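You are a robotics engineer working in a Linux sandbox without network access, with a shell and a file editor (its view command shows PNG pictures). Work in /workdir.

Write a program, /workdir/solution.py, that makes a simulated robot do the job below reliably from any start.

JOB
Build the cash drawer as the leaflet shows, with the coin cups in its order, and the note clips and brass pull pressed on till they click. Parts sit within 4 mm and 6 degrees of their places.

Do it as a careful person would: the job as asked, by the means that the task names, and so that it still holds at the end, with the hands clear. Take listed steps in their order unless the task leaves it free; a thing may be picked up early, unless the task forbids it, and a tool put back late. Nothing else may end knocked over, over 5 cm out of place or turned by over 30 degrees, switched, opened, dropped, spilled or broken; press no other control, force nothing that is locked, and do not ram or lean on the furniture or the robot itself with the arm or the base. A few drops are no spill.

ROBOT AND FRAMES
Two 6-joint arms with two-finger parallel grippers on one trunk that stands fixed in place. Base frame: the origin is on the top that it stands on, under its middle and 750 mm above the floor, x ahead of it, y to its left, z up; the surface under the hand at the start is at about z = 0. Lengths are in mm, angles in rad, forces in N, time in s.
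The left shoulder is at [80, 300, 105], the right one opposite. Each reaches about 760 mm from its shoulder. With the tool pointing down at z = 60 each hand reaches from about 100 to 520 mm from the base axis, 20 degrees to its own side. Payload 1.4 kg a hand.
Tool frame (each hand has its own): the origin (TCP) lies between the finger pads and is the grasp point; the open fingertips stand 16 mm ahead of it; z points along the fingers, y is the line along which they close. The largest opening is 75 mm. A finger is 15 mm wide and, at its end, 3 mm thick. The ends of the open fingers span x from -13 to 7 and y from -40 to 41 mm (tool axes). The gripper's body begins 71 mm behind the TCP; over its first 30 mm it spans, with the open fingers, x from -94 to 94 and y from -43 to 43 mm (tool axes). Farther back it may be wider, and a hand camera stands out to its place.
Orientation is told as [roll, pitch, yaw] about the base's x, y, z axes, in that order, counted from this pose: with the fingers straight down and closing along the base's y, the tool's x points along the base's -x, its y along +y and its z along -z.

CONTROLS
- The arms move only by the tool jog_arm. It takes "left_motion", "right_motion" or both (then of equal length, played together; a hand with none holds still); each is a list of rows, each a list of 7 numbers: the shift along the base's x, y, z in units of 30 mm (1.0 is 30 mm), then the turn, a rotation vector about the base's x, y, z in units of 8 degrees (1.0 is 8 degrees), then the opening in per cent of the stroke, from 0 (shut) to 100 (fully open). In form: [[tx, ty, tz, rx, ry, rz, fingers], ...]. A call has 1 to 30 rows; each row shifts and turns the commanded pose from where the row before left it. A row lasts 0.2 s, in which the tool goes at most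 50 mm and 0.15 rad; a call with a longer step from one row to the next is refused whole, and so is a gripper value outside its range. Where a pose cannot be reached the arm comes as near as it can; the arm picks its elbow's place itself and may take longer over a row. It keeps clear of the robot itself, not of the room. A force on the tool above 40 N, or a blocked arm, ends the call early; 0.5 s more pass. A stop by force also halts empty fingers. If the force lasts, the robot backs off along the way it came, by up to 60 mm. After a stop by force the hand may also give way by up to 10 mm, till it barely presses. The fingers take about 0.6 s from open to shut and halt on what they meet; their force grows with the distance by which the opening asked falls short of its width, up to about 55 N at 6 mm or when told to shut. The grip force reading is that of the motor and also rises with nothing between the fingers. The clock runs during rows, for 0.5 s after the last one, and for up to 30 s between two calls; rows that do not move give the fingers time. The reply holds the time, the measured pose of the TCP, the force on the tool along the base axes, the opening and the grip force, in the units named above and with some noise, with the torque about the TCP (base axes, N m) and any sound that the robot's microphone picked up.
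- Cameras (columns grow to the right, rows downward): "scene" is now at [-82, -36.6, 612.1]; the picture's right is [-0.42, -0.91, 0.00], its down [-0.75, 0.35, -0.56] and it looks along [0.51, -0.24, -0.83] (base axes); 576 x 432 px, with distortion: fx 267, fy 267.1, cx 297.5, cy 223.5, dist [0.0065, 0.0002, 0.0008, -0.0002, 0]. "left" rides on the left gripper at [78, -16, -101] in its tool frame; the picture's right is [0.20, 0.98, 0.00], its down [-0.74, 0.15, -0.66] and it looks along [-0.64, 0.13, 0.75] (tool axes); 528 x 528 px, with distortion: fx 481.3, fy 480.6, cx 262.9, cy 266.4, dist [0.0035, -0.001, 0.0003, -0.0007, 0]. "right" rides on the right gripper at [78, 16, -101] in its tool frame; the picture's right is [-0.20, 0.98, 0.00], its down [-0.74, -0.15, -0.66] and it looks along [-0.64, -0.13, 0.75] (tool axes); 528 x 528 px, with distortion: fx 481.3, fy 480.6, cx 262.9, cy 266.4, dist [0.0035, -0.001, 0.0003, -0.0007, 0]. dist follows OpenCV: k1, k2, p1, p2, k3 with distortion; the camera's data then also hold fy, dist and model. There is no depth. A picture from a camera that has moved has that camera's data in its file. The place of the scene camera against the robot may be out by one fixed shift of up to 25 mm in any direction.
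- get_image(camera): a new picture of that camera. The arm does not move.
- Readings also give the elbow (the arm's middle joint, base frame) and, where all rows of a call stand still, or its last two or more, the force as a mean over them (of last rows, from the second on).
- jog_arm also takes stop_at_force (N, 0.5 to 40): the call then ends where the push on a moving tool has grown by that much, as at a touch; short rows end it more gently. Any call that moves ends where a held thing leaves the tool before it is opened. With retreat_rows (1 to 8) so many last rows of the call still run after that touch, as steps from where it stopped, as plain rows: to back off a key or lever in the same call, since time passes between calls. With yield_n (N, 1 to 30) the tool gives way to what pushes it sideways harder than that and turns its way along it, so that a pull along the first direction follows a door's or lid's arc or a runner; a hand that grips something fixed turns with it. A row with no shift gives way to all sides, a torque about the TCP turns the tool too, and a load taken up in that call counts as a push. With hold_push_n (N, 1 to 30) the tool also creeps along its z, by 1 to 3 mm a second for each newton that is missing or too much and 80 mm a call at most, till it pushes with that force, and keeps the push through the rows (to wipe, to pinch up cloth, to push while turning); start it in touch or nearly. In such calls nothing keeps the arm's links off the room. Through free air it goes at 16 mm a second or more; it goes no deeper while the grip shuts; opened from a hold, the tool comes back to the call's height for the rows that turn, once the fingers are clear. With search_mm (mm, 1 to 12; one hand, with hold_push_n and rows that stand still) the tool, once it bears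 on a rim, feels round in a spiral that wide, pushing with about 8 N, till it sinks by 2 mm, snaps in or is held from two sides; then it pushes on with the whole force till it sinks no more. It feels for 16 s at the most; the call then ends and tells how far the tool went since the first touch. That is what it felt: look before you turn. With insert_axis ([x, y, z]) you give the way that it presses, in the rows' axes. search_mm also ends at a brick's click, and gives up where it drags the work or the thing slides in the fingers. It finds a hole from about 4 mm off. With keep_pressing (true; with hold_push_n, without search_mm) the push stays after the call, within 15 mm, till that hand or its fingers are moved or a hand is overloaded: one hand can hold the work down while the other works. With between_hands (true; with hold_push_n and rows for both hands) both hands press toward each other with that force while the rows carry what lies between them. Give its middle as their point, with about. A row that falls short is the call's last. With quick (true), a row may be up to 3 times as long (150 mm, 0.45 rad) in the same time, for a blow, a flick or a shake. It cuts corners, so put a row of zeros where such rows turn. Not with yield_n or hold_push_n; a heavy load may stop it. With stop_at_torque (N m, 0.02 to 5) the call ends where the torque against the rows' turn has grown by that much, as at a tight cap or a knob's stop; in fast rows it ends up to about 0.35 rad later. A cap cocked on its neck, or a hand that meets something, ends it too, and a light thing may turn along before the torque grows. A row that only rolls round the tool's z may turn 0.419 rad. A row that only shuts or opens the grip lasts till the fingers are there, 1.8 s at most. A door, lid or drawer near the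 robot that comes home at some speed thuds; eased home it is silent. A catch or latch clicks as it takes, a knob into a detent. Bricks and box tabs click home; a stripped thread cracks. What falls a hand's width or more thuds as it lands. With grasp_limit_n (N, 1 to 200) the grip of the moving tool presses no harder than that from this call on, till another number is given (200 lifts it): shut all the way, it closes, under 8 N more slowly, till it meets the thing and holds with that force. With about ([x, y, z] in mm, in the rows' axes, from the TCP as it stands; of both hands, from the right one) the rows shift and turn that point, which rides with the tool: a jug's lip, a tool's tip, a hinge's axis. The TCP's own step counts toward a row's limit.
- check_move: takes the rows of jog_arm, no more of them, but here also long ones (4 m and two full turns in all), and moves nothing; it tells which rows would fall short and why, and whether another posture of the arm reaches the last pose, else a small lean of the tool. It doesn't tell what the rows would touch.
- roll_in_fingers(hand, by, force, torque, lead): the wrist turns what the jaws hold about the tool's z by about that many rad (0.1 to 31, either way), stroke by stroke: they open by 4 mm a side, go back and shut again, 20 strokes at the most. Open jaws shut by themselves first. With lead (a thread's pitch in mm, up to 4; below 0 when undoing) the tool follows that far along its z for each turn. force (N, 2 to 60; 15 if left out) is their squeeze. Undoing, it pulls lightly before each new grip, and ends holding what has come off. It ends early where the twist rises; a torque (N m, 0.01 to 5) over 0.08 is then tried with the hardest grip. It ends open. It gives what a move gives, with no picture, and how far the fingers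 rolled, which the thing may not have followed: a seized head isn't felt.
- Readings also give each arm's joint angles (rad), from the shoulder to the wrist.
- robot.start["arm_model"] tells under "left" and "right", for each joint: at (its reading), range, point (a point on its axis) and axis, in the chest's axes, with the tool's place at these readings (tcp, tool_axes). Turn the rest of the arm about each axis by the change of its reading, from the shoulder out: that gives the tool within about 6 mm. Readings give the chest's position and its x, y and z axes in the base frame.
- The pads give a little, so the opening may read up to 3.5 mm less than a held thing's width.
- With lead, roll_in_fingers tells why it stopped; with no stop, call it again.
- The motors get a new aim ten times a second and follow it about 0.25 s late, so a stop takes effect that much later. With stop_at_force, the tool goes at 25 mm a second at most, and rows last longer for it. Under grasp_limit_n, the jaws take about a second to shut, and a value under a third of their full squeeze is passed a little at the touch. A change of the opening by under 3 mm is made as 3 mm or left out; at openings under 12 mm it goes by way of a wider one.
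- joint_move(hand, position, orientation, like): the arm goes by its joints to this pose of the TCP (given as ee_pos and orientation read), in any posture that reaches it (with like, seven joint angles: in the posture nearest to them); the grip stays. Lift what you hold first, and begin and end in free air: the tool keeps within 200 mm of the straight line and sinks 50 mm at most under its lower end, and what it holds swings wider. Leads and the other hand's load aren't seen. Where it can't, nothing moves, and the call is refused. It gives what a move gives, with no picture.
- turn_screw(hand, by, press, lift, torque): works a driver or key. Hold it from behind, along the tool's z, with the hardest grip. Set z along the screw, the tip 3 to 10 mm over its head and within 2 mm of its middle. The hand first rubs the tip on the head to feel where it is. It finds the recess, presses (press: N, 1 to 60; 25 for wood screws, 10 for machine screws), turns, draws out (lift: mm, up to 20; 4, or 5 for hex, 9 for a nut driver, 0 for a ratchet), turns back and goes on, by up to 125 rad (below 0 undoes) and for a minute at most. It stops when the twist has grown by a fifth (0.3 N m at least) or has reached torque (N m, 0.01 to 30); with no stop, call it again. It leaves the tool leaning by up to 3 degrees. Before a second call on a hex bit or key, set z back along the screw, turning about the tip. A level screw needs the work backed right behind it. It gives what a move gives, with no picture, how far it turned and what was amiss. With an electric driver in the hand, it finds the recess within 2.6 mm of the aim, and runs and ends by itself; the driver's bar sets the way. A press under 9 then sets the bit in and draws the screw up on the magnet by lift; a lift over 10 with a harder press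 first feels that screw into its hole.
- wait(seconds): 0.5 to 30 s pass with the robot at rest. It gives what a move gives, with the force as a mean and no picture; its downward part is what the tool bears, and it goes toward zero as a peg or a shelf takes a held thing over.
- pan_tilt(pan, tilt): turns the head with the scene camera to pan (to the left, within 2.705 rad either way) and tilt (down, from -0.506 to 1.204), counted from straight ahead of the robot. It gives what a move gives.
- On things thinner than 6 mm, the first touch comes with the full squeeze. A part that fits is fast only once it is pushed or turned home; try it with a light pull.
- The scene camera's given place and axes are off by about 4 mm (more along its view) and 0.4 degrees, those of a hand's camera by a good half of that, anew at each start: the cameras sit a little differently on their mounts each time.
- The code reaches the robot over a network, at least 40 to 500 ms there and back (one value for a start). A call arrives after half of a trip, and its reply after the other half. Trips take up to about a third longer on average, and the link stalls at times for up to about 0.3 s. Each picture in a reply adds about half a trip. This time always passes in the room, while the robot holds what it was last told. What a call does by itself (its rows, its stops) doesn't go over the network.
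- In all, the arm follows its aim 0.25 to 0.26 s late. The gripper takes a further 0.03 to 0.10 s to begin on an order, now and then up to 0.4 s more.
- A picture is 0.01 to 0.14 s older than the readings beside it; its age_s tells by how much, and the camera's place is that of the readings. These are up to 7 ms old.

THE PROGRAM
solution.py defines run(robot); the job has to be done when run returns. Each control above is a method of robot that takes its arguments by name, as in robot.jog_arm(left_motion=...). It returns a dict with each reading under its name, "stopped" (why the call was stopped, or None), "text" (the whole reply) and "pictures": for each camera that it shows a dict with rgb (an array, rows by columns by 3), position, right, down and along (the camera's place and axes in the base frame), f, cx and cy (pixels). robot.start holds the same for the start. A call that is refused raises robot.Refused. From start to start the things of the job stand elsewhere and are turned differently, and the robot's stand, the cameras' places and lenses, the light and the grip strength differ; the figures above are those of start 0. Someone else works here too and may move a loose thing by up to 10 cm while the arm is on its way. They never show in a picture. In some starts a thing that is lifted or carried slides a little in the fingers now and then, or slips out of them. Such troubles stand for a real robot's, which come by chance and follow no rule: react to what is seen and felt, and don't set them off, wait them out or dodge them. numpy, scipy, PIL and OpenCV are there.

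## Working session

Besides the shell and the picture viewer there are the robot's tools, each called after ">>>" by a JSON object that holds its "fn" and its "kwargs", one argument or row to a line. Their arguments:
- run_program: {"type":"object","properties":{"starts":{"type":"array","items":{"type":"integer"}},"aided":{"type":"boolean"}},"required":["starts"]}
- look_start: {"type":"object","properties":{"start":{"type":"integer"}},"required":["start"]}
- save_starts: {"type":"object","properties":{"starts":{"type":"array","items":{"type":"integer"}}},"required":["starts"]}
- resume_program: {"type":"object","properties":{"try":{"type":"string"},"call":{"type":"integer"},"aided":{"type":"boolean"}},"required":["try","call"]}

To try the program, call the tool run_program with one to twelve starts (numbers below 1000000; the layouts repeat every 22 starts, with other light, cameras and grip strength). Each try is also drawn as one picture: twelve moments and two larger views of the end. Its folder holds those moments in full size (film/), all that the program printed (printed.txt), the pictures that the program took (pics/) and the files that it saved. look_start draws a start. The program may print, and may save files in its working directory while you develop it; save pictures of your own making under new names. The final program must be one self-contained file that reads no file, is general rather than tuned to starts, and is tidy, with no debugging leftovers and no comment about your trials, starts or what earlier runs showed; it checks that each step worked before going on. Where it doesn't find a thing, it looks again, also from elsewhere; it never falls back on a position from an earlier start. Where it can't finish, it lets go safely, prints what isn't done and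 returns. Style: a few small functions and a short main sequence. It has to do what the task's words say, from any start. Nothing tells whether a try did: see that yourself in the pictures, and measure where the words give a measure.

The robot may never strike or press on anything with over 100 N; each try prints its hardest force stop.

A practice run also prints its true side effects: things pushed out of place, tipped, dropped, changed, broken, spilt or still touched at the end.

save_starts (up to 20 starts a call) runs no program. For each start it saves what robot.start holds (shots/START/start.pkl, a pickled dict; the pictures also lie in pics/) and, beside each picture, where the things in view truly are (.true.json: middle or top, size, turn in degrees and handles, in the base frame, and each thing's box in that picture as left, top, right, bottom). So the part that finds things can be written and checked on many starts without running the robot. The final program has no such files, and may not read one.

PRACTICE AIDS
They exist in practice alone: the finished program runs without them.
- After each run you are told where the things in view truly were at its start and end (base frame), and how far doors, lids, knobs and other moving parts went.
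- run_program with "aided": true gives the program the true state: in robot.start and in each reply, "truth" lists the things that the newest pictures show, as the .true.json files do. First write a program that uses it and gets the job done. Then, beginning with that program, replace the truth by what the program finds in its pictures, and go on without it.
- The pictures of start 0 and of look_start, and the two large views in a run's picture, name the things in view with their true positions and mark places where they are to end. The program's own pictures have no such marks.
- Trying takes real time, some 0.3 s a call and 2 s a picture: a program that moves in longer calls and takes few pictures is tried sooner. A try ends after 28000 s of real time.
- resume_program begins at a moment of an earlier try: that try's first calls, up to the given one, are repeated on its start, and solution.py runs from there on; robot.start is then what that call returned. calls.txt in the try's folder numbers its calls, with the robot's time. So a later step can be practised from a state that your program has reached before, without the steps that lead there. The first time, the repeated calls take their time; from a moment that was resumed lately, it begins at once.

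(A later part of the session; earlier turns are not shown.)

View /workdir/tmp/a.png

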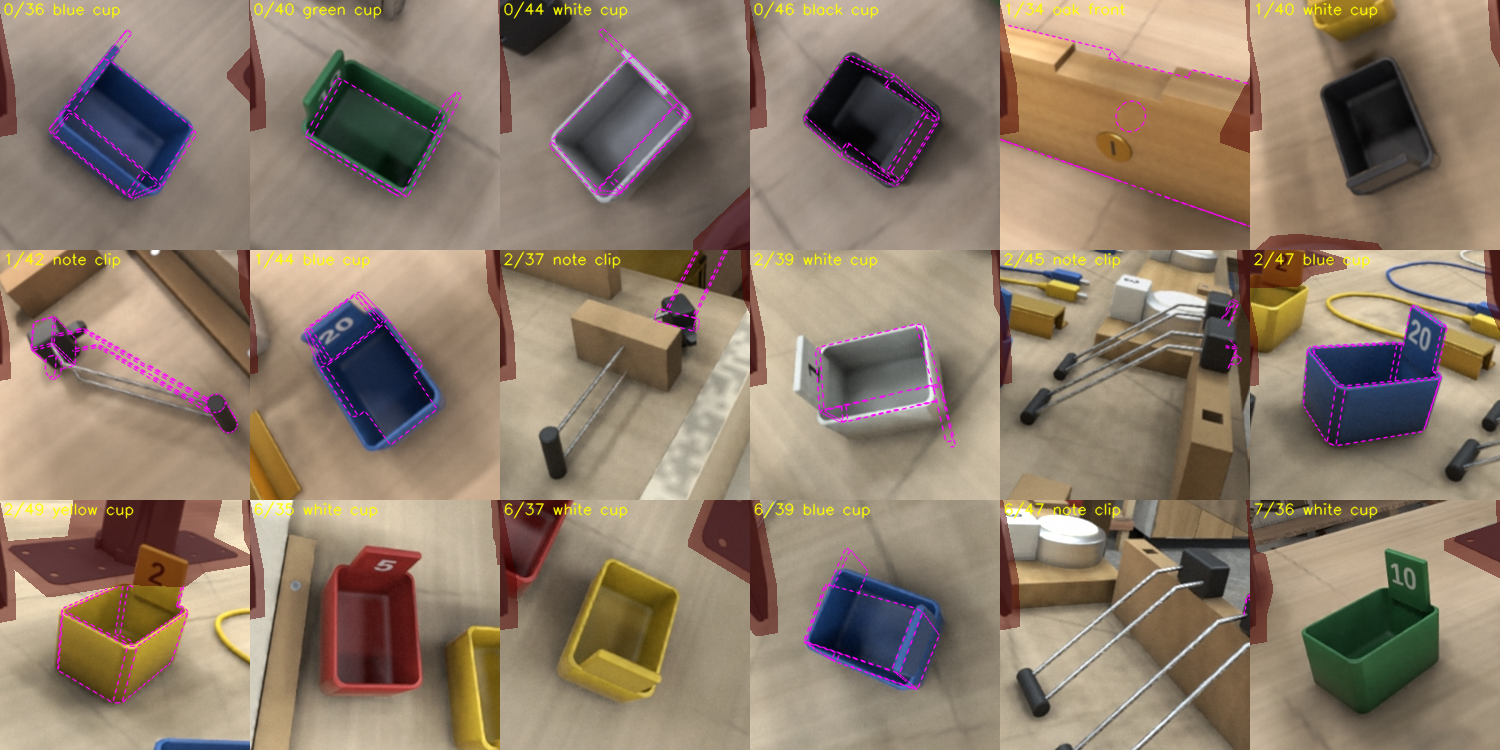

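```bash
cd /workdir && ls -la . src && wc -l src/*.py *.py && cat src/a_geometry.py src/b_parts.py
```

```text
.:
total 272
drwxr-xr-x 10 agent agent  4096 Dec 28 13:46 .
drwxr-xr-x 22 root  root   4096 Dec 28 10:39 ..
drwxr-xr-x  2 agent agent  4096 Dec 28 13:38 __pycache__
-rw-r--r--  1 agent agent  4101 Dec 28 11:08 ba.py
-rw-r--r--  1 agent agent  2514 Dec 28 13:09 bfit.py
-rw-r--r--  1 agent agent   195 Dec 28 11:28 build.py
-rw-r--r--  1 agent agent  1031 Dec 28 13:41 data.py
-rw-r--r--  1 agent agent  7591 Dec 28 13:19 dev.py
-rw-r--r--  1 agent agent  2938 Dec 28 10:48 ex.py
-rw-r--r--  1 agent agent  2522 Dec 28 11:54 fake.py
-rw-r--r--  1 agent agent  6365 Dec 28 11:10 geo.py
-rw-r--r--  1 agent agent  2144 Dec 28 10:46 kin.py
-rw-r--r--  1 agent agent  1799 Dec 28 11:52 lag.py
-rw-r--r--  1 agent agent   102 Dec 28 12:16 lg.sh
-rw-r--r--  1 agent agent   875 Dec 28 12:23 mfit.py
-rw-r--r--  1 agent agent   963 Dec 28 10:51 mont.py
drwxr-xr-x  2 agent agent  4096 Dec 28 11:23 old
-rw-r--r--  1 agent agent  1006 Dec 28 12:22 ortho.py
-rw-r--r--  1 agent agent   390 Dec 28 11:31 ov.py
drwxr-xr-x  2 agent agent  4096 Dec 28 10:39 pics
drwxr-xr-x 42 agent agent  4096 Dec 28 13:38 runs
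-rw-r--r--  1 agent agent   789 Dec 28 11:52 rv.py
drwxr-xr-x 22 agent agent  4096 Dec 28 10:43 shots
-rw-r--r--  1 agent agent 68419 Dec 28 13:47 sol.py
-rw-r--r--  1 agent agent    61 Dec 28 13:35 solution.py
drwxr-xr-x  2 agent agent  4096 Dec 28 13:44 src
drwxr-xr-x  3 agent agent  4096 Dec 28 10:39 start0
-rw-r--r--  1 agent agent   228 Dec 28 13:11 sub.py
-rw-r--r--  1 agent agent  1158 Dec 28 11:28 t1.py
-rw-r--r--  1 agent agent   658 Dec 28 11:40 t2.py
-rw-r--r--  1 agent agent   785 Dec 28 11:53 t3.py
-rw-r--r--  1 agent agent   459 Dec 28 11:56 t4.py
-rw-r--r--  1 agent agent  2166 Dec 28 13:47 t5.py
-rw-r--r--  1 agent agent  2100 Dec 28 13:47 t6.py
-rw-r--r--  1 agent agent   720 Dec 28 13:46 t7.py
drwxr-xr-x  2 agent agent  4096 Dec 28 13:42 tmp
-rw-r--r--  1 agent agent 10371 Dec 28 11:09 vis.py
-rw-r--r--  1 agent agent   653 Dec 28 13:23 why.py
-rw-r--r--  1 agent agent  1907 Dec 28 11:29 x1.py
-rw-r--r--  1 agent agent  1185 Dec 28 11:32 x2.py
-rw-r--r--  1 agent agent  1424 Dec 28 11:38 x3.py
-rw-r--r--  1 agent agent  1094 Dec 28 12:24 x4.py
-rw-r--r--  1 agent agent   752 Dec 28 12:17 x5.py
-rw-r--r--  1 agent agent  1094 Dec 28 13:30 x6.py
-rw-r--r--  1 agent agent  1382 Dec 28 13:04 x7.py
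-rw-r--r--  1 agent agent  1635 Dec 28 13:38 x8.py

src:
total 92
drwxr-xr-x  2 agent agent  4096 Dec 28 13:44 .
drwxr-xr-x 10 agent agent  4096 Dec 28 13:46 ..
-rw-r--r--  1 agent agent  4768 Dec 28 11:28 a_geometry.py
-rw-r--r--  1 agent agent  7023 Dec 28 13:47 b_parts.py
-rw-r--r--  1 agent agent 13899 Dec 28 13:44 c_arm.py
-rw-r--r--  1 agent agent 14689 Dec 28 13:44 d_vision.py
-rw-r--r--  1 agent agent  9900 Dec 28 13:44 e_world.py
-rw-r--r--  1 agent agent  8493 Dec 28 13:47 f_finding.py
-rw-r--r--  1 agent agent  9647 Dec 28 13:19 g_steps.py
   128 src/a_geometry.py
   126 src/b_parts.py
   282 src/c_arm.py
   254 src/d_vision.py
   176 src/e_world.py
   146 src/f_finding.py
   226 src/g_steps.py
    62 ba.py
    40 bfit.py
     4 build.py
    16 data.py
   143 dev.py
    61 ex.py
    39 fake.py
    94 geo.py
    48 kin.py
    30 lag.py
    24 mfit.py
    16 mont.py
    13 ortho.py
     5 ov.py
    12 rv.py
  1338 sol.py
     2 solution.py
     4 sub.py
    22 t1.py
    13 t2.py
    12 t3.py
     8 t4.py
    38 t5.py
    30 t6.py
    11 t7.py
   196 vis.py
     9 why.py
    31 x1.py
    21 x2.py
    27 x3.py
    24 x4.py
    11 x5.py
    23 x6.py
    30 x7.py
    30 x8.py
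  3825 total
"""Builds the cash drawer of the leaflet with two arms.

Every thing is a solid model whose edges are matched to the camera pictures. One Kalman filter
holds the places of all things, the cameras and the errors of the arms. Lengths are in mm.
"""
import itertools
from functools import lru_cache
from types import SimpleNamespace

import cv2
import numpy as np
from scipy.spatial import ConvexHull, cKDTree
from scipy.spatial.transform import Rotation


class Trouble(Exception):
    """A step did not work."""


# ---------------------------------------------------------------- poses and solids

def pose(x=0, y=0, z=0, roll=0, pitch=0, yaw=0):
    """A 4x4 pose from a place and angles in degrees."""
    T = np.eye(4)
    T[:3, :3] = Rotation.from_euler('xyz', [roll, pitch, yaw], degrees=True).as_matrix()
    T[:3, 3] = x, y, z
    return T


def from_twist(twist):
    """Poses from shifts and rotation vectors."""
    twist = np.array(twist, float)
    T = np.broadcast_to(np.eye(4), twist.shape[:-1] + (4, 4)).copy()
    T[..., :3, :3] = Rotation.from_rotvec(twist[..., 3:]).as_matrix()
    T[..., :3, 3] = twist[..., :3]
    return T


def to_twist(T):
    return np.r_[T[:3, 3], Rotation.from_matrix(T[:3, :3]).as_rotvec()]


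def inv(T):
    return np.linalg.inv(T)


def apply(T, points):
    return np.asarray(points, float) @ np.swapaxes(T[..., :3, :3], -1, -2) + T[..., None, :3, 3]


def skew(v):
    return np.cross(np.eye(3), v)


def adjoint(T):
    R = T[:3, :3]
    return np.block([[R, skew(T[:3, 3]) @ R], [np.zeros((3, 3)), R]])


def norm(v):
    return np.linalg.norm(v, axis=-1)


def box(x0, x1, y0, y1, z0, z1):
    return np.array(list(itertools.product((x0, x1), (y0, y1), (z0, z1))), float)


def rod(a, b, radius, sides=8):
    a, b = np.array(a, float), np.array(b, float)
    u, v = np.linalg.svd([b - a])[2][1:]
    turn = np.arange(sides)[:, None] * 2 * np.pi / sides
    ring = radius * (u * np.cos(turn) + v * np.sin(turn))
    return np.r_[a + ring, b + ring]


def mirrored(*solids):
    return [np.array(solid) * [1, side, 1] for solid in solids for side in (1, -1)]


class Shape:
    """A union of convex solids, with flat marks drawn on it."""

    def __init__(self, solids, marks=()):
        self.solids = [np.array(corners, float) for corners in solids]
        self.planes, edges = [], []
        for corners in self.solids:
            planes = ConvexHull(corners).equations
            planes = planes[np.unique(planes.round(3) + 0.0, axis=0, return_index=True)[1]]
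            on = (np.abs(corners @ planes[:, :3].T + planes[:, 3]) < 0.02).astype(int)
            self.planes.append(planes)
            edges += list(corners[np.argwhere(np.triu(on @ on.T, 1) >= 2)])
        self.solid_edges = len(edges)
        for mark in marks:
            edges += list(np.stack([mark, np.roll(mark, 1, axis=0)], axis=1))
        self.edges = np.array(edges, float)
        self.corners = np.vstack(self.solids)
        self.middle = (self.corners.min(0) + self.corners.max(0)) / 2
        self.radius = norm(self.corners - self.middle).max()
        self.skins = {}

    def edge_pieces(self, step):
        """Middles and half-lengths of pieces of the edges, and the edge that each is on."""
        start, run = self.edges[:, 0], self.edges[:, 1] - self.edges[:, 0]
        count = np.maximum(1, np.round(norm(run) / step)).astype(int)
        edge = np.repeat(np.arange(len(count)), count)
        share = (np.concatenate([np.arange(n) for n in count]) + 0.5) / count[edge]
        return start[edge] + run[edge] * share[:, None], (run / count[:, None])[edge] / 2, edge

    def gap(self, points, far=30.0):
        """Distance of points from the shape, negative inside it and at most `far`."""
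        gaps = np.full(points.shape[:-1], far)
        near = (np.abs(points - self.middle) < np.ptp(self.corners, axis=0) / 2 + far).all(-1)
        if near.any():
            gaps[near] = np.min([(planes[:, :3] @ points[near].T + planes[:, 3:]).max(0) for planes in self.planes], 0)
        return np.minimum(gaps, far)

    def skin(self, step):
        """Points all over the surface, about a step apart."""
        if step not in self.skins:
            points = [self.corners]
            for corners in self.solids:
                for a, b, c in corners[ConvexHull(corners).simplices]:
                    n = int(max(norm([a - b, b - c, c - a])) / step * 1.5) + 1
                    i, j = np.nonzero(np.add.outer(np.arange(n + 1), np.arange(n + 1)) <= n)
                    points.append(a + np.outer(i / n, b - a) + np.outer(j / n, c - a))
            points = np.vstack(points)
            self.skins[step] = points[np.unique(np.floor(points / step), axis=0, return_index=True)[1]]
        return self.skins[step]


# ---------------------------------------------------------------- the things of the job
# In each thing's own frame x points to the drawer's back, y to its left and z up.

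def case_shape():
    def tail(z, x, neck, wide):
        return [[-103.5, 141 + s * neck, z] for s in (1, -1)] + [[x, 141 + s * wide, z] for s in (1, -1)]
    return Shape([box(-103.5, 111.5, -140, 140, 0, 8)] + mirrored(
        box(-103.5, 111.5, 140, 147, 0, 60), box(-103.5, -45.8, 135, 140, 8, 60),
        box(-39.2, 86.65, 135, 140, 8, 60), box(99.35, 111.5, 135, 140, 8, 60),
        tail(0, -111.5, 4, 6) + tail(56, -111.5, 4, 6), tail(56, -111.5, 4, 6) + tail(60, -108.4, 2.4, 4.4)))


def rack_shape():
    teeth = (-112, -94), (-86, -56), (-48, -18), (-10, 21), (35, 70), (90, 112.5)
    return Shape([box(-112, 112.5, -94, 94, 0, 6)] + mirrored(*(box(*tooth, 71, 85, 6, 16.8) for tooth in teeth)))


def back_shape():
    holes = [box(-3.15, 3.15, y - 3.15, y + 3.15, 26, 26)[[0, 2, 6, 4]] for y in (-92, 0, 92)]
    return Shape([box(-2.1, 6, -139, 139, -26, 26), box(-6, -2.1, -42.7, 42.7, -26, 26)]
                 + mirrored(box(-6, -2.1, 49.3, 139, -26, 26)), holes)


def rail_shape():
    return Shape([box(-3, 3, -139, 139, -17, -0.5), box(-3, 3, -42.5, 42.5, -0.5, 17)]
                 + mirrored(box(-3, 3, 49.5, 139, -0.5, 17)))


def divider_shape():
    crest = [[x, y, z] for x, z in ((-28, 11), (96.5, 11), (96.5, 23), (-12, 23)) for y in (-3, 3)]
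    return Shape([box(-96.5, -39.55, -3, 3, -23, -5.7), box(-32.45, 96.5, -3, 3, -23, -5.7),
                  box(-96.5, 96.5, -3, 3, -5.7, 11), crest])


def front_shape():
    sockets = [box(9, 9, y - 4.5, y + 4.5, -35, 19)[[0, 1, 3, 2]] for y in (-141, 141)]
    keyhole = rod([-9, 0, 0], [-10, 0, 0], 9, 12)[:12]
    return Shape([box(-9, 9, -158, 158, -35, 30)] + mirrored(box(-9, 9, 25.7, 158, 30, 35)), sockets + [keyhole])


def cup_shape():
    def ring(a, b, cut, z):
        half = np.array([[a, b - cut, z], [a - cut, b, z], [cut - a, b, z], [-a, b - cut, z]])
        return np.r_[half, half * [-1, -1, 1]]
    rings = [ring(28, 21, 3, 30), ring(26, 19, 2, 30), ring(26.7, 19, 3, 0), ring(24.7, 17, 2, 0)]
    walls = [np.vstack([r[[i - 1, i]] for r in rings]) for i in range(8)]
    return Shape(walls + [box(25, 28, -14.2, 14.2, 30, 54)])


def clip_shape():
    head = np.r_[box(-6.5, 6.5, -12, 12, 1.5, 17.1), box(-5.6, 5.6, -12.9, 12.9, 1.5, 17.1), box(-5.6, 5.6, -12, 12, 0.6, 18)]
    peg = np.r_[box(-2.9, 2.9, -2.9, 2.9, -7.3, 0.6), box(-1.5, 1.5, -1.5, 1.5, -10.4, -10.4)[::2]]
    wire = [-6.5, 9.1, 8.2], [-21.1, 9.1, 7.3], [-81.7, 9.1, -46.1]
    return Shape([head, peg, rod([-81.7, -12.8, -46.1], [-81.7, 12.8, -46.1], 3.9, 12)]
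                 + mirrored(rod(*wire[:2], 0.8, 4), rod(*wire[1:], 0.8, 4)))


def pull_shape():
    return Shape([box(-11.6, 11.6, -25, 25, 0, 2.2), box(9.2, 11.6, -25, 25, -16.3, 0),
                  box(-11.6, -9.2, -25, 25, -14.1, 0), box(-24, -9.2, -25, 25, -16.3, -14.1)])


def leaflet_shape():
    cells = [box(0, 0, y, y + 102, z, z + 89) for y in (-204, -102, 0, 102) for z in (96, 185)]
    cells += [box(0, 0, y, y + 204, 7, 96) for y in (-204, 0)]
    return Shape([apply(LEAFLET_FACE, box(0, 2, -213.5, 213.5, 0, 304))], [apply(LEAFLET_FACE, c[[0, 1, 3, 2]]) for c in cells])


@lru_cache(maxsize=None)
def finger_shape(opening, grow=0.0):
    def section(z, x0, x1, inner, outer):
        return [[x, opening / 2 + y, z] for x in (x0 - grow, x1 + grow) for y in (inner - grow / 4, outer + grow)]
    cuts = [section(15.5 + grow, -5, 5.6, 0, 2.6), section(-14.5, -26, 6, 0, 7.2),
            section(-36, -50, 6.2, 1.2, 16), section(-51, -95, 6.3, 2, 21.5), section(-70, -95, 6.3, 2, 24)]
    slider = box(-95, 10, -opening / 2 - 25, opening / 2 + 25, -80, -65)
    return Shape(mirrored(*(a + b for a, b in zip(cuts, cuts[1:]))) + [slider])


def grasps(place, width, tilts, shifts=(0,), cost=0.0):
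    """Grasps that close along the y of `place` and come down its z, tilted about y and shifted along x."""
    return [SimpleNamespace(pose=place @ pose(shift, pitch=tilt) @ pose(yaw=flip) @ TOOL_DOWN, width=width,
                            cost=cost + (tilt / 25) ** 2 + (shift / 25) ** 2)
            for tilt in tilts for shift in shifts for flip in (0, 180)]


def kind(shape, weight=0.0, holds=(), rests=(), stops=(0,), propped=(), painted=None, clicks=False):
    """A sort of thing.

    rests: the ways it can lie on the table, the upright one first; propped: ways it may lie on something.
    stops: the heights over its place at which it meets the drawer when off its line.
    painted: how many of its solids bear its colour.
    """
    rests = [pose(z=-apply(rest, shape.corners)[:, 2].min()) @ rest for rest in rests]
    return SimpleNamespace(shape=shape, weight=weight, grasps=holds, rests=rests, stops=stops, entry=stops[0],
                           propped=list(propped), painted=Shape(shape.solids[:painted]), clicks=clicks)


TOOL_DOWN = pose(pitch=180)
LEAFLET_FACE = pose(pitch=32.3)
LEANS = range(-24, 25, 8)
UPRIGHT, ON_SIDES, ON_ENDS = [pose()], [pose(roll=90), pose(roll=-90)], [pose(pitch=90), pose(pitch=-90)]
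JIG = kind(Shape([box(112.8, 127.8, -69.5, 69.5, 0, 11.5), box(-119.5, -104.5, -69.5, 69.5, 0, 5.4)]
                 + mirrored(box(-68.3, 68.3, 148.1, 163.1, 0, 11.5))))
CASE = kind(case_shape())
RACK = kind(rack_shape())
HOLDER = kind(Shape([box(-7, 7, -70, 70, 0, 51), box(-58, -42, -134.5, -79.5, 0, 30)]))
LEAFLET = kind(leaflet_shape())
BACK = kind(back_shape(), 1.1, grasps(pose(z=12, yaw=90), 12, LEANS, (-20, 0, 20)), UPRIGHT + ON_ENDS, [52])
RAIL = kind(rail_shape(), 0.35, grasps(pose(z=6, yaw=90), 6, LEANS, (-20, 0, 20)), UPRIGHT + ON_ENDS, [52])
DIVIDER = kind(divider_shape(), 0.3, grasps(pose(-16, z=10), 6, LEANS, (0, 8)), UPRIGHT + ON_SIDES, [52, 16.5])
FRONT = kind(front_shape(), 2.7, grasps(pose(z=16, yaw=90), 18, LEANS, (-15, 0, 15)), UPRIGHT + ON_ENDS, [54])
CUP = kind(cup_shape(), 0.15, grasps(pose(26.5, z=52, yaw=90), 3, LEANS),
           UPRIGHT + ON_SIDES + ON_ENDS + [pose(pitch=204)], [68])
CLIP = kind(clip_shape(), 0.15, grasps(pose(z=19), 25.6, range(-40, 33, 8)),
            [pose(pitch=25.7)] + ON_SIDES + [pose(pitch=219)], [10.4], [pose(z=50)], painted=3, clicks=True)
PULL = kind(pull_shape(), 0.4,
            grasps(pose(z=5, yaw=90), 23.2, range(-40, 41, 8), (-12, 0, 12)) + grasps(pose(-5, z=4), 50, LEANS, cost=2),
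            UPRIGHT + ON_ENDS[:1] + [pose(pitch=180), pose(pitch=-53)] + ON_SIDES, [21.3, 16.3], [pose(z=32)], clicks=True)

HAND = Shape([box(-95, 12, -44, 44, -101, -71), rod([-44, 0, -101], [-44, 0, -190], 40), box(68, 104, -34, 34, -128, -92),
              box(-10, 68, -24, 24, -145, -105)])
STAND = Shape([rod([0, 0, 0], [0, 0, 25], 55), rod([0, 0, 0], [-135, 0, 560], 30)] + mirrored(box(22, 98, 196, 404, 0, 3)))
BENCHES = Shape([box(158, 600, 62, 1200, 70, 101), box(240, 600, 62, 1200, 0, 190),
                 box(100, 155, 420, 1200, 0, 44), box(62, 155, 390, 1200, 0, 18)])
```

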